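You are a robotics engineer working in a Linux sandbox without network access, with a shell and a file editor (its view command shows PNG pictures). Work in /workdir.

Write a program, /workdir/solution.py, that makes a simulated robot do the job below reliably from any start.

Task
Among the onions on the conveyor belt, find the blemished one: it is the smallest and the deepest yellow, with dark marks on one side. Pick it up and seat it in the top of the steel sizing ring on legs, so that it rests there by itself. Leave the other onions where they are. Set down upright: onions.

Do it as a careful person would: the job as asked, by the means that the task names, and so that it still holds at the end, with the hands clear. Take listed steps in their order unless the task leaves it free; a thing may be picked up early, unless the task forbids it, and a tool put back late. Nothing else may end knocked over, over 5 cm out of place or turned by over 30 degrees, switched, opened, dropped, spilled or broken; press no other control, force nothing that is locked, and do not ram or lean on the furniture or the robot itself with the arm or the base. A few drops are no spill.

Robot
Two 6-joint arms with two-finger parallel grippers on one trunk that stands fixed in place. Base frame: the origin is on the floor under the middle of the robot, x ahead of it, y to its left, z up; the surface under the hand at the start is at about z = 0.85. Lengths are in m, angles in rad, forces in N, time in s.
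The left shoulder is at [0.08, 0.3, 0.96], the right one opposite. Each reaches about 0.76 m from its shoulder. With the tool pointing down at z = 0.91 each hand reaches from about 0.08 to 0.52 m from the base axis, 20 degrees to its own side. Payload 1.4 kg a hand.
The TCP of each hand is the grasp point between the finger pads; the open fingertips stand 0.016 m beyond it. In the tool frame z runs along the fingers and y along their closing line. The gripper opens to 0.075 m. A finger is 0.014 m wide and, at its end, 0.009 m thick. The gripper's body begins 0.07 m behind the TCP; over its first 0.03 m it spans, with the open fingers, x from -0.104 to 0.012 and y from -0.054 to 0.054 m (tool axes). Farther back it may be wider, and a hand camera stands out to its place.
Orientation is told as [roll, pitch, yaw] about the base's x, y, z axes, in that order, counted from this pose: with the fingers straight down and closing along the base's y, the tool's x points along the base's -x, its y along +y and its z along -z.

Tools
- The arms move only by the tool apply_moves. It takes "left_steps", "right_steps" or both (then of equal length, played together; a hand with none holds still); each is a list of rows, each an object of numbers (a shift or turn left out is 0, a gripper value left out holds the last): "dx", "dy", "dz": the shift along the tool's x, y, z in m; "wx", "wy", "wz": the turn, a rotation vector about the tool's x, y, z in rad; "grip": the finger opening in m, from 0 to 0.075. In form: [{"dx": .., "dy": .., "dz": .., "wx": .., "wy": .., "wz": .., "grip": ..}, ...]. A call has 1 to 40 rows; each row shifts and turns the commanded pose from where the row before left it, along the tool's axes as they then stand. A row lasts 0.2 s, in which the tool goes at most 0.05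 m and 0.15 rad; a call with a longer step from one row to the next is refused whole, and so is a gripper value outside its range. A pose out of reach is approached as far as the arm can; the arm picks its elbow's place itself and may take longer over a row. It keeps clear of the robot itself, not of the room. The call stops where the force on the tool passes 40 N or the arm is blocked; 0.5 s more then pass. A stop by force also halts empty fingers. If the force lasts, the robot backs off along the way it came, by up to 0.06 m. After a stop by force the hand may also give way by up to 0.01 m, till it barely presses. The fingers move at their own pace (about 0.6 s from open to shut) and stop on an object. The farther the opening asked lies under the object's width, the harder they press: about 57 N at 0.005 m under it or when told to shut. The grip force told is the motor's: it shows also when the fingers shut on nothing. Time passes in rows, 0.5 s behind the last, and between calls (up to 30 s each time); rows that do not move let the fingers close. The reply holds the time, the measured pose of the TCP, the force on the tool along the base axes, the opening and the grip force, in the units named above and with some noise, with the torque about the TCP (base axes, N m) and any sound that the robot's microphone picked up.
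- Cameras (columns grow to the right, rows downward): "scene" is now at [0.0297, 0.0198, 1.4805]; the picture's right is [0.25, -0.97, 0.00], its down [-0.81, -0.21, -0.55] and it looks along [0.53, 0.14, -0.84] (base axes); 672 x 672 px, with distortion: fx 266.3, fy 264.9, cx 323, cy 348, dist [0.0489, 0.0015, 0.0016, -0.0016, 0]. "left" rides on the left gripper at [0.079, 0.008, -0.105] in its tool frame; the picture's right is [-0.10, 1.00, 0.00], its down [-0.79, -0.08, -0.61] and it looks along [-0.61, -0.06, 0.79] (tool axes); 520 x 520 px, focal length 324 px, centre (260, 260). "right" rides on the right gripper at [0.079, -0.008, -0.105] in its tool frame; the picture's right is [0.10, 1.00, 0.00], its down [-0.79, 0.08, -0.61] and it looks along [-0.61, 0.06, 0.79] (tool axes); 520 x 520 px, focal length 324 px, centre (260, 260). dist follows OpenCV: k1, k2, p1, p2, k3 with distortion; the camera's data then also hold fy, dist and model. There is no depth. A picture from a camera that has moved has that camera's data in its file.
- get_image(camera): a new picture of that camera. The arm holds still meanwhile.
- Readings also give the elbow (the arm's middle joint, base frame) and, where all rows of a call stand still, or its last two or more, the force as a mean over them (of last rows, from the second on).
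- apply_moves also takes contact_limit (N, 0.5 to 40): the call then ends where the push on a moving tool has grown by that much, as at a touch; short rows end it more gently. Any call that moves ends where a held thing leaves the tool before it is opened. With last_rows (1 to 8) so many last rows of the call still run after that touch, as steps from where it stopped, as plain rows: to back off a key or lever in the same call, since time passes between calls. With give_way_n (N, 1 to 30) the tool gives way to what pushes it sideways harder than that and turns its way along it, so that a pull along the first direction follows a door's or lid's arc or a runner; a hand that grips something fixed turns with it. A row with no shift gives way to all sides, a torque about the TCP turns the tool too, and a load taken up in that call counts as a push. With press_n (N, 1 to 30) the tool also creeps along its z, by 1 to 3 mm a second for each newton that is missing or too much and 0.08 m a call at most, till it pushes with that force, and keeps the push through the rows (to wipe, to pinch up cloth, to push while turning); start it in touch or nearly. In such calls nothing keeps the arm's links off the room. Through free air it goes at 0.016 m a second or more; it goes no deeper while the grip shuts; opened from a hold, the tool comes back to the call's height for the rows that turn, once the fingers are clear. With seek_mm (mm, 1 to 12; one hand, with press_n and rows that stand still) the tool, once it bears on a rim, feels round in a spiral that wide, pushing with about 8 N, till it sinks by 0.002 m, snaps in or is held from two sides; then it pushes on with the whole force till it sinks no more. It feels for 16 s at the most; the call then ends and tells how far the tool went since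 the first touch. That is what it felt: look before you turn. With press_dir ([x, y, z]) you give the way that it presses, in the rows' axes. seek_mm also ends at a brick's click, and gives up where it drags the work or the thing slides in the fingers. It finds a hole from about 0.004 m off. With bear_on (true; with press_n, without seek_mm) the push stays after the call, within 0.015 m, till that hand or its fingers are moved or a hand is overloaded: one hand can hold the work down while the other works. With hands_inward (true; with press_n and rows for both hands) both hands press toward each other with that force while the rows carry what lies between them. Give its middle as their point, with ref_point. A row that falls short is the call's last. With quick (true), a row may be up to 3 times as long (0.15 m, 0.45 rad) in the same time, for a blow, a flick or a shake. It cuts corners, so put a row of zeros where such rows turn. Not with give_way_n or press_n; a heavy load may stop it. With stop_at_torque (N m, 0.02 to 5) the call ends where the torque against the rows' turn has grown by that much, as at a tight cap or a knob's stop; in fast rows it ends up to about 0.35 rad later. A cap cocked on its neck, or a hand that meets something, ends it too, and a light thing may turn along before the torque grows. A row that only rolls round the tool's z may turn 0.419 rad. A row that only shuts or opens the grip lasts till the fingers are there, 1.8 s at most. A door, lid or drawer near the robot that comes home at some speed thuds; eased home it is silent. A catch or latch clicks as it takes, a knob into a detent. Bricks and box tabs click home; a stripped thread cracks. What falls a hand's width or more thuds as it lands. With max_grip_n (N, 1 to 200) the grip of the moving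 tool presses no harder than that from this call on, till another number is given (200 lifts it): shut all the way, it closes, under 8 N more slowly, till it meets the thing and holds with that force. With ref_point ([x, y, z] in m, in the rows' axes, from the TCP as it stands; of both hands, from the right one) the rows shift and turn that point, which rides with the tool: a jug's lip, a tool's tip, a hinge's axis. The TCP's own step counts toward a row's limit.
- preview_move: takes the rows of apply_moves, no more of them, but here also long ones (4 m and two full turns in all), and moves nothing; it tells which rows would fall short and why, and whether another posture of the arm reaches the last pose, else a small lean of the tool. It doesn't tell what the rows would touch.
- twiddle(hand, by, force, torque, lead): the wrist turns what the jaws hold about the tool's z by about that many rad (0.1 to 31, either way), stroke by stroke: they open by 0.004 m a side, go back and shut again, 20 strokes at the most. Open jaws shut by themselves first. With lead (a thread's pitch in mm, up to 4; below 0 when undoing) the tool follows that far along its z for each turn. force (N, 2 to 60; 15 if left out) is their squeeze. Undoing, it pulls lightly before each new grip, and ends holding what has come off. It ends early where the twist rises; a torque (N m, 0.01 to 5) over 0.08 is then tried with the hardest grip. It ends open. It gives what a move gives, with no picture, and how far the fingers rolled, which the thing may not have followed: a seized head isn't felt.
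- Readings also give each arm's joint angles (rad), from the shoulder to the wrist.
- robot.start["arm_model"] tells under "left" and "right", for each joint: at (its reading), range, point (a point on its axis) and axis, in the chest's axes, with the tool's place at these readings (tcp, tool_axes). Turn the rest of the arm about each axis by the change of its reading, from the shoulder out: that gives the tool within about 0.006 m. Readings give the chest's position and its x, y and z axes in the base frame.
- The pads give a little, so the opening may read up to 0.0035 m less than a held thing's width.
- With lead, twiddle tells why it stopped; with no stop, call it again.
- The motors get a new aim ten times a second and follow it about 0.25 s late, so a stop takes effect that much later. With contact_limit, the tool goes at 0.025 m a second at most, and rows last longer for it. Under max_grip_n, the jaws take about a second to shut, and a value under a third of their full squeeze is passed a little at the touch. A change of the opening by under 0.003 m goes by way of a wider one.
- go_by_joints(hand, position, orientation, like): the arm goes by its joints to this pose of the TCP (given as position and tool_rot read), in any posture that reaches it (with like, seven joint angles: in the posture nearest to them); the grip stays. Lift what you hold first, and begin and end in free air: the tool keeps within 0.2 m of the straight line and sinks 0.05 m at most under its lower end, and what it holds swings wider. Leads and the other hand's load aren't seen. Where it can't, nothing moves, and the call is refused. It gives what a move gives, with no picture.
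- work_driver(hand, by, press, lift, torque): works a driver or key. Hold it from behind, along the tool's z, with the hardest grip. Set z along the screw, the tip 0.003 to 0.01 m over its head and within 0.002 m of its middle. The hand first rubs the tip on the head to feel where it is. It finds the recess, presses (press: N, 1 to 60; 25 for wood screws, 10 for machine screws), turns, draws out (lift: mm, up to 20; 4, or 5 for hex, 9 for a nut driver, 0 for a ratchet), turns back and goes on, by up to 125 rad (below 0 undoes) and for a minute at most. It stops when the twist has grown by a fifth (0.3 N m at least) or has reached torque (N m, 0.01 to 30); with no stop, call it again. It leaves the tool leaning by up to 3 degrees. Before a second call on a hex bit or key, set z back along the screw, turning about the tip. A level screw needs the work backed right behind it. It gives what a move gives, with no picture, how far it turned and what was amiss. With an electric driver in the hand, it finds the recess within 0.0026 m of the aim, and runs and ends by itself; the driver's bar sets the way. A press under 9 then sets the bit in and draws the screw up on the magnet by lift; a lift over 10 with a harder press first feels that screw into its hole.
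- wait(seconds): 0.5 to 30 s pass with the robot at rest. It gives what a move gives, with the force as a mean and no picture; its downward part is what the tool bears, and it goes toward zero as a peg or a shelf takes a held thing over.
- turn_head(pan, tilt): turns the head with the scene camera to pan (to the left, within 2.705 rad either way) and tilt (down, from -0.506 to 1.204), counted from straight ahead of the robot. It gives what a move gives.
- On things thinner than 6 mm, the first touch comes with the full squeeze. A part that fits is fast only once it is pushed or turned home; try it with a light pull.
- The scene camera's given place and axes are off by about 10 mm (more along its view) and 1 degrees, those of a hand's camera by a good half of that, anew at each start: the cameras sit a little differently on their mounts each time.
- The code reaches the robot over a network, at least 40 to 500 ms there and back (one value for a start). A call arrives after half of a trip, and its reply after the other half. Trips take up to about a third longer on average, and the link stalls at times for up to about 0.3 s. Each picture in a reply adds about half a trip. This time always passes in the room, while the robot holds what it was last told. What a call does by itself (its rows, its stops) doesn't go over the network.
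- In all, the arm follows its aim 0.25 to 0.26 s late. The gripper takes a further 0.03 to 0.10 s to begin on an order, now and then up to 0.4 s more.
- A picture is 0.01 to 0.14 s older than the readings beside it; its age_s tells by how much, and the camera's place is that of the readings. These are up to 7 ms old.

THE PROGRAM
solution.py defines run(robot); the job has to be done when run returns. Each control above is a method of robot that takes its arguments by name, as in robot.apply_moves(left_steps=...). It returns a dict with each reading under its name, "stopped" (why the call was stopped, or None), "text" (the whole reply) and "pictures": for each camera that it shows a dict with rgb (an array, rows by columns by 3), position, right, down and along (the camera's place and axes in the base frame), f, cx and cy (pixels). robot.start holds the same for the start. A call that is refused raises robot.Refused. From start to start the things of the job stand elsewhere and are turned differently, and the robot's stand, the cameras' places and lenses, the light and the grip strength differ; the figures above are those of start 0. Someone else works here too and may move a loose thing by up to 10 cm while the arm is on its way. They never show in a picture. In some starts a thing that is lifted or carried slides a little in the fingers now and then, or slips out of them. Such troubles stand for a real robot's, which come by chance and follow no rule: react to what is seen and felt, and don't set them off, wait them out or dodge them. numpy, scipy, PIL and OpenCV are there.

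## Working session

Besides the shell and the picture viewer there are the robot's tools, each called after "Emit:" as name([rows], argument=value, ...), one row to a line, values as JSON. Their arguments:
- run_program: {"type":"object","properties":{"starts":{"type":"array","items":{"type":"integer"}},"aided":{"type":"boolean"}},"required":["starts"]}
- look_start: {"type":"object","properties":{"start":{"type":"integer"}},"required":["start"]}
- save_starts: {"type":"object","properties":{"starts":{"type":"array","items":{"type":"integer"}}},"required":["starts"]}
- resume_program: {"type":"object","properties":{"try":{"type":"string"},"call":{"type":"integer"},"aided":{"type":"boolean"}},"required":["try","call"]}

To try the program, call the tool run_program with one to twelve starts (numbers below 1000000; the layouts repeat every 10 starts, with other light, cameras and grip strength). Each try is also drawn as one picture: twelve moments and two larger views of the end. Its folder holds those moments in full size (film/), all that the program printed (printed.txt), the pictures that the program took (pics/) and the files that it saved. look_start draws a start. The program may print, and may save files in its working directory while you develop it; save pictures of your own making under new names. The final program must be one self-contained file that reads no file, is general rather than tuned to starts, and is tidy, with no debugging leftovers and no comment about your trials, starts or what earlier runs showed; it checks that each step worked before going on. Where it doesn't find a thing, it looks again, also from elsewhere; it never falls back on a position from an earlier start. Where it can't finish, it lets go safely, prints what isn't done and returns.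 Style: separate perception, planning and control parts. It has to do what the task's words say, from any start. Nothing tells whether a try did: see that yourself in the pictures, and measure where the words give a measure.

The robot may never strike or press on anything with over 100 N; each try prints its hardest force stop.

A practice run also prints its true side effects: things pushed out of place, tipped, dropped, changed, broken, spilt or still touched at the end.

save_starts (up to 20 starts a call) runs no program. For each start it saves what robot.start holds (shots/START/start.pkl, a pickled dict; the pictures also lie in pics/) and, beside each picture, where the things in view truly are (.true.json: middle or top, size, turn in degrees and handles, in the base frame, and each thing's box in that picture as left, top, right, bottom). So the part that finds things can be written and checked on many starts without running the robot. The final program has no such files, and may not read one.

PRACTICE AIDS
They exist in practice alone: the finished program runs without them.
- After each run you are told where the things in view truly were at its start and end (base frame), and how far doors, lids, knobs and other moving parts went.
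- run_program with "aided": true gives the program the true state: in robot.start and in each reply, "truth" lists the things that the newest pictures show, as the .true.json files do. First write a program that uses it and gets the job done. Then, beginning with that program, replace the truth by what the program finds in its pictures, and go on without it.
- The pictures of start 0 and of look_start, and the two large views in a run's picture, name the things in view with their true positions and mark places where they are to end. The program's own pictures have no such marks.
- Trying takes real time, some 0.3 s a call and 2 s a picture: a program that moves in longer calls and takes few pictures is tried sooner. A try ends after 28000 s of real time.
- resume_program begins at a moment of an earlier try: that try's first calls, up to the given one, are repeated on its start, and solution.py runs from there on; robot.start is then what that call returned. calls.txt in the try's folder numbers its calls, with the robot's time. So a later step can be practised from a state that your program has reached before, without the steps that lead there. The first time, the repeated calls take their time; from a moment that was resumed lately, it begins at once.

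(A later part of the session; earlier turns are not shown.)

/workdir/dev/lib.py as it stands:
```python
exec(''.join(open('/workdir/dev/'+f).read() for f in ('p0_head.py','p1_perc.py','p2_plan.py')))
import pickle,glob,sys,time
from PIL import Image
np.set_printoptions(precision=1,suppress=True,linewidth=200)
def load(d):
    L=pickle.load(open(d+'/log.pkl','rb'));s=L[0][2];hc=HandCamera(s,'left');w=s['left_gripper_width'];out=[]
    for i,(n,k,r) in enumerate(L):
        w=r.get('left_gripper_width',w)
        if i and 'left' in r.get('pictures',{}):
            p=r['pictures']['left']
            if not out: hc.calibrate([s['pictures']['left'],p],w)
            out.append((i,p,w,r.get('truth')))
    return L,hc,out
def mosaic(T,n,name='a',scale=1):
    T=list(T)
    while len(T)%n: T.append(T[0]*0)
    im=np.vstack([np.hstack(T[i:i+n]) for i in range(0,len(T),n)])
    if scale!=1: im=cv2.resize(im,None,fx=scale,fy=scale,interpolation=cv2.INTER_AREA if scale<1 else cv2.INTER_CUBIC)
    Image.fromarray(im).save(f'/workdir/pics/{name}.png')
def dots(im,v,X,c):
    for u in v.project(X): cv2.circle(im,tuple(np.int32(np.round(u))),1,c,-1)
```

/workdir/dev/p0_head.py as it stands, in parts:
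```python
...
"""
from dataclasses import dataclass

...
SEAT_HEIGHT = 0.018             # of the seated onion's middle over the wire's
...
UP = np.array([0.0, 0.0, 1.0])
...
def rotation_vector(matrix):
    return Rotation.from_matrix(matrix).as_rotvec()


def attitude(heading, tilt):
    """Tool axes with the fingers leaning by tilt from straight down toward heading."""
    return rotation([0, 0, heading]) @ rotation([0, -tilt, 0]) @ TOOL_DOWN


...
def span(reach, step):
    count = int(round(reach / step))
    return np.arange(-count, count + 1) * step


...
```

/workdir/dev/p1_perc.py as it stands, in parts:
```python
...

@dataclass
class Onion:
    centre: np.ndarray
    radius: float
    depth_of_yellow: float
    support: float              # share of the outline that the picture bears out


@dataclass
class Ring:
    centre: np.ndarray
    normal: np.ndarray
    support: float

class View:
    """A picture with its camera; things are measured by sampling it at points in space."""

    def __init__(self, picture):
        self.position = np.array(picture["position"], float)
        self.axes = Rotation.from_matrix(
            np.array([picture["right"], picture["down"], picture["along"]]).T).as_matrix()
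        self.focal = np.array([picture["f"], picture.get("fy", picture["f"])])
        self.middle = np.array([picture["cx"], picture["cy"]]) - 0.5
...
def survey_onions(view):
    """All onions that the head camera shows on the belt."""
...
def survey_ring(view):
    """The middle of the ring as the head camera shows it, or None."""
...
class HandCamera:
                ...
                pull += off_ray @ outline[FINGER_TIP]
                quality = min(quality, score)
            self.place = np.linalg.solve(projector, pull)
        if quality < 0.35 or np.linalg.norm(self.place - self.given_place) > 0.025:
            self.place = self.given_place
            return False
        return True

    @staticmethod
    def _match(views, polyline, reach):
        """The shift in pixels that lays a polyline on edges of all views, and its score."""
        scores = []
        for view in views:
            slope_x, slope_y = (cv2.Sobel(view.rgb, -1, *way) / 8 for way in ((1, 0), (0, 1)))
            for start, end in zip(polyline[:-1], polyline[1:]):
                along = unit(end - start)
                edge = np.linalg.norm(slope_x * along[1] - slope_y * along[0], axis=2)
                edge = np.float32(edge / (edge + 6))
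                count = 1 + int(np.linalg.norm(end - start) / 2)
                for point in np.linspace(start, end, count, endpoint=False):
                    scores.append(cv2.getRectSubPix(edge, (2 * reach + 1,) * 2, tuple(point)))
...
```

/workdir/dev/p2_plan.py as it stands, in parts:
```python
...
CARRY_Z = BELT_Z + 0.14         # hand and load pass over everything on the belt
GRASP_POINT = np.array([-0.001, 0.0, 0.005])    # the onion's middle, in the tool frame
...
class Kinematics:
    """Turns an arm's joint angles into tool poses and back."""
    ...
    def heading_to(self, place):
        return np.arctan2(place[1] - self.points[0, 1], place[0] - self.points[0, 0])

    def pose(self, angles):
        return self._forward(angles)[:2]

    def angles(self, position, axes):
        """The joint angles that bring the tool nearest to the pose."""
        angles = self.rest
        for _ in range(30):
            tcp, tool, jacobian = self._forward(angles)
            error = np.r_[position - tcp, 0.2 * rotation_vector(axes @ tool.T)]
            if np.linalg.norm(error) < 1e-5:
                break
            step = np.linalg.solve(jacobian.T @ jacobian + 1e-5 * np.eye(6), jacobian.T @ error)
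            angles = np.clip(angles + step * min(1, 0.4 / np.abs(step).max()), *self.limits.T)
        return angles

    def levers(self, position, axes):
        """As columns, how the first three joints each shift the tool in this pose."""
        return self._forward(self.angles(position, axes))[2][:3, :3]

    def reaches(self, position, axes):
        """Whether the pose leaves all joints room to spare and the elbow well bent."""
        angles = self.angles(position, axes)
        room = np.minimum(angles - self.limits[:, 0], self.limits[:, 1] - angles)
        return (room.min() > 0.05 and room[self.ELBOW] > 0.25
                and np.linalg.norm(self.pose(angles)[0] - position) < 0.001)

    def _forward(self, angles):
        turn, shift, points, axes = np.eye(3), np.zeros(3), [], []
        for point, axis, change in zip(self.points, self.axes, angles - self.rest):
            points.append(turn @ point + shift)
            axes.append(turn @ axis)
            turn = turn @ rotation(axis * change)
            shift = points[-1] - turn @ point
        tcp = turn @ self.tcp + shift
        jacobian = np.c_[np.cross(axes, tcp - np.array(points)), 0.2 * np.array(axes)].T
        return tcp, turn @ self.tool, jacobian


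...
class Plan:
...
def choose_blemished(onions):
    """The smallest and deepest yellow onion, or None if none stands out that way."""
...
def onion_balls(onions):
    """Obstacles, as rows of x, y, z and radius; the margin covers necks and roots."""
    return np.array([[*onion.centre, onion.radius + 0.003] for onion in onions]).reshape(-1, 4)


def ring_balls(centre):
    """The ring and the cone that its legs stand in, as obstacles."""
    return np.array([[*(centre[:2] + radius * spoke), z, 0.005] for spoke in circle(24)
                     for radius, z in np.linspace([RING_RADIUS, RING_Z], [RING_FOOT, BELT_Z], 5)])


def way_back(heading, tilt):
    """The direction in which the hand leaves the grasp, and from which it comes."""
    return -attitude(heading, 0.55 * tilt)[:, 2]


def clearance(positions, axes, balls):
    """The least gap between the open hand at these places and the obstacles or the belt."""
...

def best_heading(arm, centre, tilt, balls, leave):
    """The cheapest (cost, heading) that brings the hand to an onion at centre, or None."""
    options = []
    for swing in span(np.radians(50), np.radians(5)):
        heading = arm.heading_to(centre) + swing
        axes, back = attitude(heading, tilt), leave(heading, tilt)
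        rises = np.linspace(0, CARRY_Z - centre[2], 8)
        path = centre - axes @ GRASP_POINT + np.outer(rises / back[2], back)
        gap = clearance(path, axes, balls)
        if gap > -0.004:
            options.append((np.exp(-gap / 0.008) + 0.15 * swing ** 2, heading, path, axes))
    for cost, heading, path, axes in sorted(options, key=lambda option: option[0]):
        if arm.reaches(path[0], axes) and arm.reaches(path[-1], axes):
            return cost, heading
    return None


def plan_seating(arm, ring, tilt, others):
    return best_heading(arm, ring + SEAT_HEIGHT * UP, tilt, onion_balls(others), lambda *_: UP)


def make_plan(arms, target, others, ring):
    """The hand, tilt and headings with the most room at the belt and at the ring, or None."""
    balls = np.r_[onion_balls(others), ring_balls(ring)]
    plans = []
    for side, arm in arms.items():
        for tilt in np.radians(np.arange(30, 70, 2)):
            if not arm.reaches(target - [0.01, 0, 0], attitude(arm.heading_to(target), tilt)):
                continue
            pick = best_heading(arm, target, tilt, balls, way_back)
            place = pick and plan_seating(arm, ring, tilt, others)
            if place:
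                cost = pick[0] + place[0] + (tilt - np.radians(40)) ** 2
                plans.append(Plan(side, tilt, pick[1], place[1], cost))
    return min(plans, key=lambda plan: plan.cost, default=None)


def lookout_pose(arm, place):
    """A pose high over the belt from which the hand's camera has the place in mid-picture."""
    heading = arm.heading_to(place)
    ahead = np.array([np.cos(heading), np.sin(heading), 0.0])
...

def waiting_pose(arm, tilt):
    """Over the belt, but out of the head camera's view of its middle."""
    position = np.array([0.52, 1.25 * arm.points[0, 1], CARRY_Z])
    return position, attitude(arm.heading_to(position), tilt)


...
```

```bash
cd /workdir/dev; python3 - <<'E'
s=open('p2_plan.py').read()
a=s.index('    def angles(self, position, axes):'); b=s.index('    def _forward')
s=s[:a]+'''    def angles(self, position, axes):
        """The joint angles that bring the tool nearest to the pose."""
        angles = self.rest
        low, high = self.limits.T
        for _ in range(30):
            tcp, tool, jacobian = self._forward(angles)
            error = np.r_[position - tcp, 0.2 * rotation_vector(axes @ tool.T)]
            pull = jacobian.T @ error
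            jacobian = jacobian * ~((angles <= low) & (pull < 0) | (angles >= high) & (pull > 0))
            step = np.linalg.solve(jacobian.T @ jacobian + 1e-5 * np.eye(6), jacobian.T @ error)
            if np.abs(step).max() < 5e-5:
                break
            angles = np.clip(angles + step * min(1, 0.4 / np.abs(step).max()), low, high)
        return angles

    def levers(self, position, axes):
        """As columns, how the first three joints each shift the tool in this pose."""
        return self._forward(self.angles(position, axes))[2][:3, :3]

    def strain(self, position, axes):
        """0 for an easy pose, up to 1 as the elbow straightens; infinite if out of reach."""
        angles = self.angles(position, axes)
        room = np.minimum(angles - self.limits[:, 0], self.limits[:, 1] - angles)
        if (room.min() < 0.05 or room[self.ELBOW] < 0.25
                or np.linalg.norm(self.pose(angles)[0] - position) > 0.001):
            return np.inf
        return np.exp((0.25 - room[self.ELBOW]) / 0.2)

'''+s[b:]
a=s.index('def best_heading'); b=s.index('def waiting_pose')
s=s[:a]+'''def best_heading(arm, centre, tilt, balls, leave):
    """The least cost of bringing the hand to an onion at centre, and the heading for it."""
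    options = []
    for swing in span(np.radians(60), np.radians(5)):
        heading = arm.heading_to(centre) + swing
        axes, back = attitude(heading, tilt), leave(heading, tilt)
        rises = np.linspace(0, CARRY_Z - centre[2], 8)
        path = centre - axes @ GRASP_POINT + np.outer(rises / back[2], back)
        gap = clearance(path, axes, balls)
        if gap > -0.004:
            options.append((np.exp(-gap / 0.008) + 0.15 * swing ** 2, heading, path, axes))
    best = np.inf, None
    for cost, heading, path, axes in sorted(options, key=lambda option: option[0]):
        if cost < best[0]:
            cost += arm.strain(path[0], axes)
        if cost < best[0] and arm.strain(path[-1], axes) < np.inf:
            best = cost, heading
    return best


def plan_seating(arm, ring, tilt, others):
    return best_heading(arm, ring + SEAT_HEIGHT * UP, tilt, onion_balls(others), lambda *_: UP)


def make_plan(arms, scene):
    """The hand, tilt and headings with the most room at the belt and at the ring, or None."""
    balls = np.r_[onion_balls(scene.others), ring_balls(scene.ring)]
    best = None
    for side, arm in arms.items():
        for tilt in np.radians(np.arange(30, 70, 2)):
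            straight = attitude(arm.heading_to(scene.target), tilt)
            cost = (tilt - np.radians(40)) ** 2
            if arm.strain(scene.target - straight @ GRASP_POINT, straight) == np.inf:
                continue
            pick_cost, pick_heading = best_heading(arm, scene.target, tilt, balls, way_back)
            if cost + pick_cost < (best.cost if best else np.inf):
                place_cost, place_heading = plan_seating(arm, scene.ring, tilt, scene.others)
                cost += pick_cost + place_cost
                if cost < (best.cost if best else np.inf):
                    best = Plan(side, tilt, pick_heading, place_heading, cost)
    return best


def lookout_pose(arm, place):
    """A pose high over the belt from which the hand's camera has the place in mid-picture."""
    heading = arm.heading_to(place)
    for short in np.arange(0.10, 0.4, 0.02):
        position = np.r_[place[:2], CARRY_Z] - short * ahead(heading)
        axes = attitude(heading, min(0.35 + 1.5 * short, 0.8))
        if arm.strain(position, axes) < 0.4:
            break
    return position, axes


'''+s[b:]
open('p2_plan.py','w').write(s)

s=open('p0_head.py').read()
s=s.replace('''def attitude(heading, tilt):''','''def ahead(heading):
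    return np.array([np.cos(heading), np.sin(heading), 0.0])


def attitude(heading, tilt):''')
s=s.replace("from dataclasses import dataclass","from dataclasses import dataclass, replace")
open('p0_head.py','w').write(s)

s=open('p1_perc.py').read()
s=s.replace('''class View:''','''@dataclass
class Scene:
    target: np.ndarray          # middle of the blemished onion
    others: list
    ring: np.ndarray

    def shifted(self, way):
        others = [replace(onion, centre=onion.centre + way) for onion in self.others]
        return Scene(self.target + way, others, self.ring + way)


class View:''')
open('p1_perc.py','w').write(s)
E
cat > t_plan.py <<'E'
exec(open('lib.py').read())
import json
for i in range(10):
    s=pickle.load(open(f'../shots/{i}/start.pkl','rb'));v=View(s['pictures']['scene'])
    tr=json.load(open(f'../shots/{i}/pics/000_scene.true.json'))['things']
    O=survey_onions(v);g=survey_ring(v);t=choose_blemished(O);oth=[o for o in O if o is not t];arms={h:Kinematics(s,h) for h in('left','right')}
    sc=Scene(t.centre,oth,g);sc=sc.shifted((np.array([x for x in tr if x['name'].startswith('blem')][0]['centre'])-t.centre)*[1,1,0])
    t0=time.time();p=make_plan(arms,sc);a=arms[p.side]
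    ax=attitude(p.pick_heading,p.tilt);path=sc.target-ax@GRASP_POINT+np.outer(np.linspace(0,.1,10),way_back(p.pick_heading,p.tilt))
    print(i,p.side,np.round(np.degrees([p.tilt,p.pick_heading-a.heading_to(sc.target),p.place_heading-a.heading_to(sc.ring)])),round(p.cost,2),round(clearance(path,ax,np.r_[onion_balls(sc.others),ring_balls(sc.ring)]),4),'elbow %.2f'%a.angles(path[0],ax)[2],'%.1fs'%(time.time()-t0), lookout_pose(a,sc.target)[0]*1e3)
K=arms['left']
for x in (.70,.72,.74,.76,.78,.8,.85):
    ax=attitude(0,.75);q=K.angles(np.array([x,.3,.95]),ax);p,a=K.pose(q);print(x,q*1e3,p*1e3,np.degrees(rotation_vector(a@ax.T)))
E
python3 t_plan.py
```

```text
0 left [ 56. -25.   0.] 0.3 0.0184 elbow 1.05 1.6s [586.2 271.5 990. ]
1 left [40.  5.  0.] 0.55 0.0053 elbow 1.33 1.6s [504.3 165.1 990. ]
2 left [ 58. -35.   0.] 0.73 0.0057 elbow 1.05 1.8s [512.  50. 990.]
3 left [48. 20.  0.] 0.58 0.0054 elbow 1.25 2.8s [524.8 119.2 990. ]
4 left [ 48. -45.   0.] 0.24 0.0182 elbow 1.38 3.1s [486.1 190.9 990. ]
5 left [34. 30.  0.] 0.31 0.0144 elbow 1.08 1.3s [492.6 163.9 990. ]
6 left [50. 20.  0.] 0.73 0.0065 elbow 0.85 1.5s [558.  121.5 990. ]
7 left [50. 20.  0.] 0.63 0.0048 elbow 1.30 2.7s [526.8 119.1 990. ]
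8 left [ 46. -35.   0.] 0.14 0.0217 elbow 1.68 2.4s [437.6 155.7 990. ]
9 left [60. -5.  0.] 0.91 0.0041 elbow 0.91 1.4s [590.2 271.5 990. ]
0.7 [  -0.2 1336.5  300.  1150.1 1570.6   -0.1] [627.5 300.  824.1] [-0.  22.6  0. ]
0.72 [  -0.2 1338.3  300.  1109.2 1570.6   -0.1] [637.1 300.  825.1] [-0.  20.4  0. ]
0.74 [  -0.2 1351.6  300.  1052.3 1570.6   -0.1] [648.8 300.  820.8] [-0.  17.9  0. ]
0.76 [  -0.2 1367.2  300.   992.3 1570.6   -0.1] [660.6 300.  815.9] [-0.  15.4  0. ]
0.78 [  -0.2 1186.3  300.   722.  1570.6   -0.1] [730.8 300.  960.8] [  0.  -10.5   0. ]
0.8 [  -0.2 1204.2  300.   658.5 1570.6   -0. ] [741.8 300.  959.9] [  0.  -13.1   0. ]
0.85 [  -0.2 1306.7  300.   430.1 1570.6   -0. ] [776.8 300.  932.5] [ -0.  -20.3   0. ]
```

```bash
cd /workdir/dev; python3 - <<'E'
s=open('p2_plan.py').read()
a=s.index('            pull = jacobian.T @ error'); b=s.index('            if np.abs(step).max() < 5e-5')
s=s[:a]+'''            step = self._step(jacobian, error)
            stuck = (angles <= low) & (step < 0) | (angles >= high) & (step > 0)
            if stuck.any():
                step = self._step(jacobian * ~stuck, error)
'''+s[b:]
s=s.replace('''    def _forward(self, angles):''','''    @staticmethod
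    def _step(jacobian, error):
        return np.linalg.solve(jacobian.T @ jacobian + 1e-5 * np.eye(6), jacobian.T @ error)

    def _forward(self, angles):''')
open('p2_plan.py','w').write(s)
E
cat >> t_plan.py <<'E'
rng=np.random.default_rng(0);bad=0
for k in range(3000):
    p=np.array([rng.uniform(.3,.8),rng.uniform(-.2,.5),rng.uniform(.87,1.02)]);ax=attitude(K.heading_to(p)+rng.uniform(-1,1),rng.uniform(.3,1.2))
    q=K.angles(p,ax);pp,a=K.pose(q);e=np.linalg.norm(np.r_[pp-p,.2*rotation_vector(a@ax.T)])
    if e>.001 and q[2]>.301 and (np.minimum(q-K.limits[:,0],K.limits[:,1]-q).min()>1e-3): bad+=1;print('nc',p*1e3,q,e)
    if e>.15: print('far',p*1e3,q,e)
print(bad)
E
python3 t_plan.py | head -40
```

```text
0 left [ 56. -25.   0.] 0.3 0.0184 elbow 1.05 1.1s [586.2 271.5 990. ]
1 left [40.  5.  0.] 0.55 0.0053 elbow 1.33 1.1s [504.3 165.1 990. ]
2 left [ 58. -35.   0.] 0.73 0.0057 elbow 1.05 1.0s [512.  50. 990.]
3 left [48. 20.  0.] 0.58 0.0054 elbow 1.25 1.4s [524.8 119.2 990. ]
4 left [ 48. -45.   0.] 0.24 0.0182 elbow 1.38 1.5s [486.1 190.9 990. ]
5 left [34. 30.  0.] 0.31 0.0144 elbow 1.08 0.9s [492.6 163.9 990. ]
6 left [50. 20.  0.] 0.73 0.0065 elbow 0.85 0.8s [558.  121.5 990. ]
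7 left [50. 20.  0.] 0.63 0.0048 elbow 1.30 1.3s [526.8 119.1 990. ]
8 left [ 46. -35.   0.] 0.14 0.0217 elbow 1.68 1.7s [437.6 155.7 990. ]
9 left [60. -5.  0.] 0.91 0.0041 elbow 0.91 0.8s [590.2 271.5 990. ]
0.7 [  -0.2 1162.   300.   904.4 1570.6   -0.1] [696.1 300.  948.4] [ 0.  -1.4  0. ]
0.72 [  -0.2 1181.   300.   839.8 1570.6   -0.1] [708.7 300.  945.8] [ 0.  -4.1  0. ]
0.74 [  -0.2 1200.3  300.   774.8 1570.6   -0.1] [720.9 300.  943.2] [ 0.  -6.7  0. ]
0.76 [  -0.2 1219.9  300.   709.9 1570.6   -0.1] [732.6 300.  940.9] [-0.  -9.3  0. ]
0.78 [  -0.2 1239.6  300.   645.5 1570.6   -0. ] [743.7 300.  938.7] [ -0.  -11.8   0. ]
0.8 [  -0.2 1259.2  300.   581.8 1570.6   -0. ] [754.2 300.  936.7] [ -0.  -14.4   0. ]
0.85 [  -0.2 1306.7  300.   430.1 1570.6   -0. ] [776.8 300.  932.5] [ -0.  -20.3   0. ]
far [ 693.5  -32.4 1001.5] [ 0.3  1.   0.3  1.5  1.  -1.2] 0.2013674110043499
far [ 636.   -60.3 1011.3] [ 0.5  1.   0.3  1.5  1.4 -0.3] 0.18636054458097803
far [650.8   5.7 985.1] [0.5 1.  0.3 1.5 1.6 0.2] 0.1674900648600065
far [771.8 -60.5 946.8] [ 0.4  1.1  0.3  1.5  1.1 -1.3] 0.2790275869239085
far [761.9 -93.6 958.5] [0.6 1.  0.3 1.5 1.9 0.6] 0.30676603838620053
far [710.9 209.5 941.5] [ 0.1  1.1  0.3  1.5  1.3 -0.6] 0.15861814248170647
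far [720.6 140.6 941.4] [ 0.2  1.1  0.3  1.5  1.3 -0.6] 0.18183260509393978
far [767.1 107.8 986. ] [0.3 1.  0.3 1.5 1.6 0. ] 0.2422949204786231
far [799.8 343.2 994.6] [-0.1  1.   0.3  1.5  1.3 -0.7] 0.24185744774226636
far [ 593.1 -119.3  970.4] [ 0.6  1.1  0.3  1.5  1.1 -1.2] 0.16121836619108615
far [ 785.2 -150.   987.2] [ 0.5  1.   0.3  1.5  1.5 -0.1] 0.36146527300372
far [ 781.1  121.2 1012.5] [ 0.2  1.   0.3  1.5  1.2 -1.2] 0.23098686159369322
far [ 707.2 -137.2 1006.9] [0.7 1.  0.3 1.5 2.  0.8] 0.2795789295142564
far [ 469.9 -199.8  942.4] [0.9 1.1 0.3 1.5 1.7 0.3] 0.15452609071544435
far [755.4 379.3 998.3] [-0.2  1.   0.3  1.5  1.  -1. ] 0.19040096996480488
far [715.3  78.  999.8] [0.4 1.  0.3 1.5 1.9 0.6] 0.19358967875799063
far [691.8 136.6 899.5] [ 0.2  1.1  0.3  1.5  1.4 -0.6] 0.15846931454783858
far [713.8 181.2 968.6] [ 0.1  1.   0.3  1.5  1.4 -0.4] 0.17245713087181525
far [680.1  43.4 957.2] [0.5 1.1 0.3 1.5 1.9 0.8] 0.1676864334433531
far [ 799.  -144.9  976.1] [0.6 1.4 0.3 0.1 2.1 0.3] 0.1501041943398253
far [ 780.9 -197.9  881.7] [0.6 1.4 0.3 0.3 1.7 0.3] 0.19437888994861868
far [ 565.2 -128.5  999. ] [0.8 1.  0.3 1.5 1.8 0.5] 0.1658535982141601
far [ 747.8 -140.  1015.4] [ 0.4  1.   0.3  1.5  1.  -1. ] 0.31074334134857184Traceback (most recent call last):
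  File "/workdir/dev/t_plan.py", line 19, in <module>
    if e>.15: print('far',p*1e3,q,e)
              ~~~~~^^^^^^^^^^^^^^^^^
BrokenPipeError: [Errno 32] Broken pipe
```

```bash
cd /workdir/dev; ls; cat mk.sh; cat p0_head.py p1_perc.py
```

```text
base.py
col.py
e1.py
e2.py
fing.py
fing2.py
fing3.py
gap.pkl
gap2.pkl
hy.py
lib.py
mk.sh
old
ov.py
p0_head.py
p1_perc.py
p2_plan.py
p3_ctrl.py
p9_dev.py
reach.py
sm.py
t_draw.py
t_feat.py
t_gap.py
t_gap2.py
t_gap3.py
t_hand.py
t_joint.py
t_on.py
t_plan.py
t_ring.py
t_scene.py
t_x.py
x_joint.py
x_servo.py
cd /workdir/dev; cat p0_head.py p1_perc.py p2_plan.py p3_ctrl.py p9_dev.py > ../solution.py
"""Find the blemished onion on the belt and seat it, upright, in the sizing ring.

The head camera surveys the belt, a planner picks the hand and its attitude, and
the hand's own camera guides the grasp and the seating.  Lengths are in m,
angles in rad, and places in the base frame unless said otherwise.
"""
from dataclasses import dataclass, replace

import cv2
import numpy as np
from scipy.spatial.transform import Rotation

# The things of the job.
BELT_Z = 0.85
ONION_RADIUS = 0.0318           # of the blemished onion's outline
RING_RADIUS = 0.0308            # to the middle of the wire
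RING_WIRE = 0.003               # radius of the wire
RING_Z = BELT_Z + 0.071
RING_FOOT = 0.066               # how far out the legs stand
SEAT_HEIGHT = 0.018             # of the seated onion's middle over the wire's

# The gripper, in its tool frame.
OPEN = 0.075
FINGER_OUTLINE = np.array([     # as the hand camera sees it; y counts from the pad
    [-0.0420, 0.0000, -0.0355], [-0.0270, 0.0000, -0.0137], [-0.0200, 0.0000, -0.0030],
    [-0.0113, 0.0000, 0.0062], [-0.0058, 0.0000, 0.0133], [0.0047, 0.0000, 0.0148],
    [0.0060, 0.0015, 0.0148], [0.0060, 0.0030, 0.0126], [0.0060, 0.0049, 0.0010],
    [0.0060, 0.0069, -0.0114], [0.0060, 0.0090, -0.0174], [0.0060, 0.0140, -0.0295],
    [0.0060, 0.0260, -0.0570], [-0.0300, 0.0260, -0.0700], [-0.0600, 0.0000, -0.0600]])
FINGER_TIP = 6                  # row of the outline's apex

UP = np.array([0.0, 0.0, 1.0])
TOOL_DOWN = np.diag([-1.0, 1.0, -1.0])


class Setback(Exception):
    """A step did not work out; the message says which."""


# ---------------------------------------------------------------- geometry

def unit(v):
    return v / np.linalg.norm(v, axis=-1, keepdims=True)


def rotation(vector):
    return cv2.Rodrigues(np.asarray(vector, float))[0]


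def rotation_vector(matrix):
    return Rotation.from_matrix(matrix).as_rotvec()


def ahead(heading):
    return np.array([np.cos(heading), np.sin(heading), 0.0])


def attitude(heading, tilt):
    """Tool axes with the fingers leaning by tilt from straight down toward heading."""
    return rotation([0, 0, heading]) @ rotation([0, -tilt, 0]) @ TOOL_DOWN


def tool_pose(reading, side):
    axes = Rotation.from_euler("xyz", reading[side + "_tool_rot"]).as_matrix() @ TOOL_DOWN
    return np.array(reading[side + "_position"], float), axes


def circle(count):
    angles = np.arange(count) * 2 * np.pi / count
    return np.c_[np.cos(angles), np.sin(angles)]


def grid(xs, ys, zs):
    return np.stack(np.meshgrid(xs, ys, zs, indexing="ij"), -1).reshape(-1, 3)


def span(reach, step):
    count = int(round(reach / step))
    return np.arange(-count, count + 1) * step


def robust_solve(design, values, weights, scale, prior=None):
    """Linear least squares that drops outliers; returns the solution and the residuals."""
    damping = np.diag(np.full(design.shape[1], 1e-6) if prior is None else prior)
    residuals = values - np.median(values[weights > 0])
    for width in scale * np.array([6.0, 4.0, 3.0, 2.0, 1.5, 1.0, 1.0]):
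        weighted = design.T * (weights / (1 + (residuals / width) ** 2) ** 2)
        solution = np.linalg.solve(weighted @ design + damping, weighted @ values)
        residuals = values - design @ solution
    return solution, residuals


# -------------------------------------------------------------- perception

@dataclass
class Onion:
    centre: np.ndarray
    radius: float
    depth_of_yellow: float
    support: float              # share of the outline that the picture bears out


@dataclass
class Ring:
    centre: np.ndarray
    normal: np.ndarray
    support: float


@dataclass
class Scene:
    target: np.ndarray          # middle of the blemished onion
    others: list
    ring: np.ndarray

    def shifted(self, way):
        others = [replace(onion, centre=onion.centre + way) for onion in self.others]
        return Scene(self.target + way, others, self.ring + way)


class View:
    """A picture with its camera; things are measured by sampling it at points in space."""

    def __init__(self, picture):
        self.position = np.array(picture["position"], float)
        self.axes = Rotation.from_matrix(
            np.array([picture["right"], picture["down"], picture["along"]]).T).as_matrix()
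        self.focal = np.array([picture["f"], picture.get("fy", picture["f"])])
        self.middle = np.array([picture["cx"], picture["cy"]]) - 0.5
        self.distortion = picture.get("dist", np.zeros(5))
        self.rgb = cv2.GaussianBlur(np.asarray(picture["rgb"], np.float32), (0, 0), 0.7)
        self.grey = self.rgb.mean(axis=2)
        self.yellow = self.rgb[..., :2].mean(axis=2) - self.rgb[..., 2]
        level = np.log(self.grey + 30)
        self.tone = np.dstack([100 * level, 1.5 * self.yellow * 100 / (self.grey + 30)])
        self.clear = np.ones(self.grey.shape, np.float32)

    def project(self, points):
        local = (points - self.position) @ self.axes
        x, y = np.moveaxis(local[..., :2] / np.maximum(local[..., 2:], 1e-3), -1, 0)
        k1, k2, p1, p2, k3 = self.distortion
        r2 = x * x + y * y
        gain = 1 + r2 * (k1 + r2 * (k2 + r2 * k3))
        pixels = np.stack([x * gain + 2 * p1 * x * y + p2 * (r2 + 2 * x * x),
                           y * gain + 2 * p2 * x * y + p1 * (r2 + 2 * y * y)], -1)
        return np.where(r2[..., None] < 6, pixels * self.focal + self.middle, -99.0)

    def sample(self, points, *images):
        """Each image's values at the points (an array of rows by columns by 3); 0 outside."""
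        pixels = self.project(points).astype(np.float32)
        return [cv2.remap(image, pixels, None, cv2.INTER_LINEAR) for image in images]

    def hide(self, outline, margin=3):
        """Marks what lies within an outline in space as hidden."""
        polygon = [np.int32(np.round(self.project(outline)))]
        cv2.fillPoly(self.clear, polygon, 0)
        cv2.polylines(self.clear, polygon, True, 0, 2 * margin)

    def pixel_size(self, point):
        return np.linalg.norm(point - self.position) / self.focal[0]

    def across(self, centres, count):
        """Unit vectors all round each centre, square to the line of sight."""
        sight = unit(centres - self.position)
        first = unit(np.cross(self.axes[:, 1], sight))
        return circle(count) @ np.stack([first, np.cross(sight, first)], -2)

    def contrast(self, image, points, outward, gap, scale):
        """How well (-1 to 1) each outline has a higher value inside than outside."""
        inside, seen_inside = self.sample(points - gap * outward, image, self.clear)
        outside, seen_outside = self.sample(points + gap * outward, image, self.clear)
        seen = (seen_inside * seen_outside) > 0.99
        step = inside - outside
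        votes = seen * step / (np.abs(step) + scale)
        return votes.sum(axis=1) / np.maximum(seen.sum(axis=1), 0.7 * seen.shape[1])

    def falls(self, image, points, outward, reach):
        """The fall in value per pixel along outward, within reach of each point.

        Returns the offsets, the falls (points by offsets; their size alone if the
        image has several channels) and which points are in sight.
        """
        pitch = 0.5 * self.pixel_size(points.mean(axis=0))
        offsets = span(reach + 2 * pitch, pitch)
        profile, seen = self.sample(points[:, None] + offsets[:, None] * outward[:, None],
                                    image, self.clear)
        seen = seen > 0.99
        fall = profile[:, :-2] - profile[:, 2:]
        if fall.ndim == 3:
            fall = np.linalg.norm(fall, axis=2)
        return offsets[1:-1], fall * (seen[:, :-2] & seen[:, 2:]), seen[:, len(offsets) // 2]


def pick_edges(offsets, falls, merit):
    """Per point, offset and height (0 for none) of the crest with most merit(offset, height)."""
    before, top, after = falls[:, :-2], falls[:, 1:-1], falls[:, 2:]
    crests = top * ((top >= np.maximum(before, after)) & (np.minimum(before, after) > 0))
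    best = np.arange(len(falls)), merit(offsets[1:-1], crests).argmax(axis=1)
    fraction = 0.5 * (after - before) / np.maximum(2 * top - before - after, 1e-6)
    pitch = offsets[1] - offsets[0]
    return offsets[1:-1][best[1]] + np.clip(fraction[best], -1, 1) * pitch, crests[best]


def peaks(places, scores, least, apart, most):
    """The best places that score at least so much and lie apart from one another."""
    found = []
    scores = scores.copy()
    while scores.max() >= least and len(found) < most:
        found.append(places[scores.argmax()])
        scores[np.linalg.norm(places - found[-1], axis=1) < apart] = -np.inf
    return found


def onion_scores(view, centres, radius, gap):
    scores = []
    for part in np.array_split(centres, 1 + len(centres) // 20000):
        outward = view.across(part, 24)
        scores.append(view.contrast(view.yellow, part[:, None] + radius * outward,
                                    outward, gap, 12.0))
    return np.concatenate(scores)


def trace_onion(view, centre, radius):
    """Fits a round outline near the guess, at the guess's range; an Onion or None."""
    count = 90
    design = np.c_[circle(count), np.ones(count)]
    tolerance = max(0.0015, view.pixel_size(centre))
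    for voting in (True, True, False, False):
        outward = view.across(centre, count)
        offsets, falls, seen = view.falls(view.tone, centre + radius * outward, outward, 0.015)
        falls = cv2.morphologyEx(falls, cv2.MORPH_TOPHAT, np.ones((1, 13)))   # drops shading
        if voting:
            pitch = offsets[1] - offsets[0]
            votes = cv2.dilate(falls / (falls + 4), np.ones((1, 1 + 2 * int(0.001 / pitch))))
            changes = grid(span(0.006, 0.001), span(0.006, 0.001), span(0.005, 0.001))
            columns = np.round((changes @ design.T - offsets[0]) / pitch).astype(int)
            change = changes[votes[np.arange(count), columns].sum(axis=1).argmax()]
        else:
            found, heights = pick_edges(
                offsets, falls, lambda offset, height: height * np.exp(-(offset / tolerance) ** 2 / 3))
            weights = heights ** 2 / (heights ** 2 + 4) * (np.abs(found) < 2.5 * tolerance)
            if weights.sum() < 0.2 * count:
                return None
            change, residuals = robust_solve(design, found, weights, 2 * tolerance)
        centre = centre + (design[:, :2] @ change[:2]) @ outward * 2 / count
        radius += change[2]
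    support = weights @ (np.abs(residuals) < tolerance) / max(seen.sum(), 0.6 * count)
    return Onion(centre, radius, depth_of_yellow(view, centre, radius), support)


def depth_of_yellow(view, centre, radius):
    """How deep a yellow the skin is: the logarithm of green over blue."""
    points = centre + radius * np.linspace(0.4, 0.85, 6)[:, None, None] * view.across(centre, 48)
    colours, seen = view.sample(points, view.rgb, view.clear)
    colours = colours[seen > 0.99] + 5.0
    return float(np.median(np.log(colours[:, 1] / colours[:, 2]))) if len(colours) else 0.0


def lies_on_belt(view, onion):
    """Whether the thing stands out from a dark ground on most sides."""
    outward = view.across(onion.centre, 48)
    (skin, ground), = view.sample(
        onion.centre + onion.radius * np.array([0.6 * outward, 1.35 * outward]), view.grey)
    return np.mean(ground < 0.55 * np.median(skin)) > 0.45


def survey_onions(view):
    """All onions that the head camera shows on the belt."""
    places = grid(np.arange(0.33, 0.92, 0.005), span(0.85, 0.005), [BELT_Z + 0.034])
    yellow, = view.sample(places.reshape(-1, len(span(0.85, 0.005)), 3), view.yellow)
    places = places[yellow.ravel() > 10]
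    if not len(places):
        return []
    onions = []
    for guess in peaks(places, onion_scores(view, places, 0.034, 0.007), 0.33, 0.05, 24):
        onion = trace_onion(view, guess, 0.034)
        if onion and onion.support > 0.4 and lies_on_belt(view, onion):
            sight = onion.centre - view.position
            stretch = (view.position[2] - BELT_Z) / (onion.radius - sight[2])
            onion.centre, onion.radius = view.position + stretch * sight, stretch * onion.radius
            if 0.026 < onion.radius < 0.045:
                onions.append(onion)
    return onions


def ring_outline(view, centres, normal, count):
    """Points on the middle of the wire, and the way outward from them in the picture."""
    first = unit(np.cross([0.0, 1.0, 0.0], normal))
    spokes = circle(count) @ np.array([first, np.cross(normal, first)])
    points = centres[..., None, :] + RING_RADIUS * spokes
    outward = unit(np.cross(np.cross(normal, spokes), points - view.position))
    facing = np.sign((centres - view.position) @ normal)
    return points, outward * facing[..., None, None]


def ring_scores(view, centres, gap):
    """How well each place shows a wire that is brighter than what is on both its sides."""
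    brightness = np.log(view.grey + 10)
    scores = []
    for part in np.array_split(centres, 1 + len(centres) // 20000):
        points, outward = ring_outline(view, part, UP, 24)
        scores.append(np.minimum(*(view.contrast(brightness, points + gap * way, way, gap, 0.3)
                                   for way in (outward, -outward))))
    return np.concatenate(scores)


def survey_ring(view):
    """The middle of the ring as the head camera shows it, or None."""
    places = grid(np.arange(0.33, 0.85, 0.003), span(0.6, 0.003), [RING_Z])
    found = peaks(places, ring_scores(view, places, 0.004), 0.35, 0.05, 1)
    if not found:
        return None
    places = found[0] + grid(span(0.004, 0.0005), span(0.004, 0.0005), [0.0])
    return places[ring_scores(view, places, 0.004).argmax()]


def shows_seated(view, ring):
    """Whether the head camera shows an onion in the seat of the ring."""
    seat = ring + SEAT_HEIGHT * UP
    onion = trace_onion(view, seat, ONION_RADIUS)
    return (onion is not None and onion.support > 0.5
            and np.linalg.norm(onion.centre - seat) < 0.012)


def trace_ring(view, centre):
    """Fits the ring's outline near the guess: a Ring or None.

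    It goes by the outer edge and by the lit part of the inner one.  The steel is
    brighter or warmer than the belt.
    """
    count = 96
    normal = UP
    steel = view.grey + 2 * view.yellow
    for reach in (0.004, 0.003, 0.002, 0.0015, 0.0015):
        points, outward = ring_outline(view, centre, normal, count)
        lit = outward @ normal < -0.5
        points, outward = np.r_[points, points[lit]], np.r_[outward, -outward[lit]]
        offsets, falls, seen = view.falls(steel, points + RING_WIRE * outward, outward, reach)
        found, heights = pick_edges(offsets, falls, lambda offset, height: (height > 4) * (1 + offset))
        weights = np.clip((heights - 3.0) / 8.0, 0, 1)
        if weights.sum() < 0.2 * count:
            return None
        design = np.c_[outward, np.cross(points - centre, outward)[:, :2]]
        change, residuals = robust_solve(design, found, weights, 0.0008,
                                         prior=[1e-4, 1e-4, 1e-4, 2e-4, 2e-4])
        centre = centre + change[:3]
        normal = rotation([*change[3:], 0.0]) @ normal
    support = np.sum((weights > 0) & (np.abs(residuals) < 0.0007)) / max(seen.sum(), 0.6 * count)
    return Ring(centre, normal, support)


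def finger_outlines(opening):
    return [(FINGER_OUTLINE + [0, opening / 2, 0]) * [1, way, 1] for way in (-1, 1)]


class HandCamera:
    """Turns a hand's pictures into views whose camera is placed truly to the fingers."""

    def __init__(self, start, side):
        position, axes = tool_pose(start, side)
        view = View(start["pictures"][side])
        self.turn = axes.T @ view.axes
        self.given_place = axes.T @ (view.position - position)
        self.place = self.given_place

    def tool(self, picture):
        """The tool's pose as it was read with the picture."""
        view = View(picture)
        axes = view.axes @ self.turn.T
        return view.position - axes @ self.given_place, axes

    def view(self, picture, opening):
        position, axes = self.tool(picture)
        view = View(picture)
        view.position = position + axes @ self.place
        for outline in finger_outlines(opening):
            view.hide(position + outline @ axes.T)
        return view

    def calibrate(self, pictures, opening):
        """Finds the camera's place on the hand from the fingers' outlines in the pictures."""
        views = [View(picture) for picture in pictures]
        for view in views:
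            view.axes = self.turn
        for reach in (45, 6):
            projector, pull, quality = np.zeros((3, 3)), np.zeros(3), 1.0
            for view in views:
                view.position = self.place
            for outline in finger_outlines(opening):
                pixels = views[0].project(outline)
                shift, score = self._match(views, pixels[2:12], reach)
                tip = (pixels[FINGER_TIP] + shift - views[0].middle) / views[0].focal
                ray = unit(self.turn @ [*tip, 1.0])
                off_ray = np.eye(3) - np.outer(ray, ray)
                projector += off_ray
                pull += off_ray @ outline[FINGER_TIP]
                quality = min(quality, score)
            self.place = np.linalg.solve(projector, pull)
        if quality < 0.35 or np.linalg.norm(self.place - self.given_place) > 0.025:
            self.place = self.given_place
            return False
        return True

    @staticmethod
    def _match(views, polyline, reach):
        """The shift in pixels that lays a polyline on edges of all views, and its score."""
        scores = []
        for view in views:
            slope_x, slope_y = (cv2.Sobel(view.rgb, -1, *way) / 8 for way in ((1, 0), (0, 1)))
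            for start, end in zip(polyline[:-1], polyline[1:]):
                along = unit(end - start)
                edge = np.linalg.norm(slope_x * along[1] - slope_y * along[0], axis=2)
                edge = np.float32(edge / (edge + 6))
                count = 1 + int(np.linalg.norm(end - start) / 2)
                for point in np.linspace(start, end, count, endpoint=False):
                    scores.append(cv2.getRectSubPix(edge, (2 * reach + 1,) * 2, tuple(point)))
        fine = cv2.resize(np.mean(scores, axis=0), None, fx=5, fy=5, interpolation=cv2.INTER_CUBIC)
        _, score, _, place = cv2.minMaxLoc(fine)
        return (np.array(place) - 2) / 5 - reach, score


def places_near(view, guess, reach, step):
    """Places round the guess, finely spaced across the line of sight and coarsely along it."""
    sight = guess - view.position
    first = unit(np.cross(view.axes[:, 1], sight))
    frame = np.array([first, unit(np.cross(sight, first)), unit(sight)])
    depth = min(reach, 0.4 * np.linalg.norm(sight))
    return guess + grid(span(reach, step), span(reach, step), span(depth, 2.5 * step)) @ frame


def locate_onion(view, guess, reach):
    """The deepest yellow onion that a hand's view shows near the guess, or None."""
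    places = places_near(view, guess, reach, 0.003)
    starts = peaks(places, onion_scores(view, places, ONION_RADIUS, 0.003), 0.15, 0.02, 8)
    traced = [trace_onion(view, place, ONION_RADIUS) for place in [guess, *starts]]
    onions = []
    for onion in sorted(filter(None, traced), key=lambda onion: -onion.support):
        sight = onion.centre - view.position
        sine = onion.radius / np.hypot(onion.radius, np.linalg.norm(sight))
        onion.centre = view.position + unit(sight) * ONION_RADIUS / sine
        onion.radius = ONION_RADIUS
        apart = all(np.linalg.norm(unit(sight) - unit(other.centre - view.position)) > sine
                    for other in onions)
        if apart and onion.support > 0.5 and np.linalg.norm(onion.centre - guess) < 1.5 * reach:
            onions.append(onion)
    return max(onions, key=lambda onion: onion.depth_of_yellow, default=None)


def locate_ring(view, guess, reach):
    """The ring as a hand's view shows it near the guess, or None."""
    places = places_near(view, guess, reach, 0.002)
    starts = peaks(places, ring_scores(view, places, 0.003), 0.15, 0.008, 5)
    rings = [ring for ring in (trace_ring(view, place) for place in [guess, *starts])
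             if ring and ring.support > 0.5 and ring.normal[2] > 0.97
             and np.linalg.norm(ring.centre - guess) < 1.5 * reach]
    return max(rings, key=lambda ring: ring.support, default=None)
```

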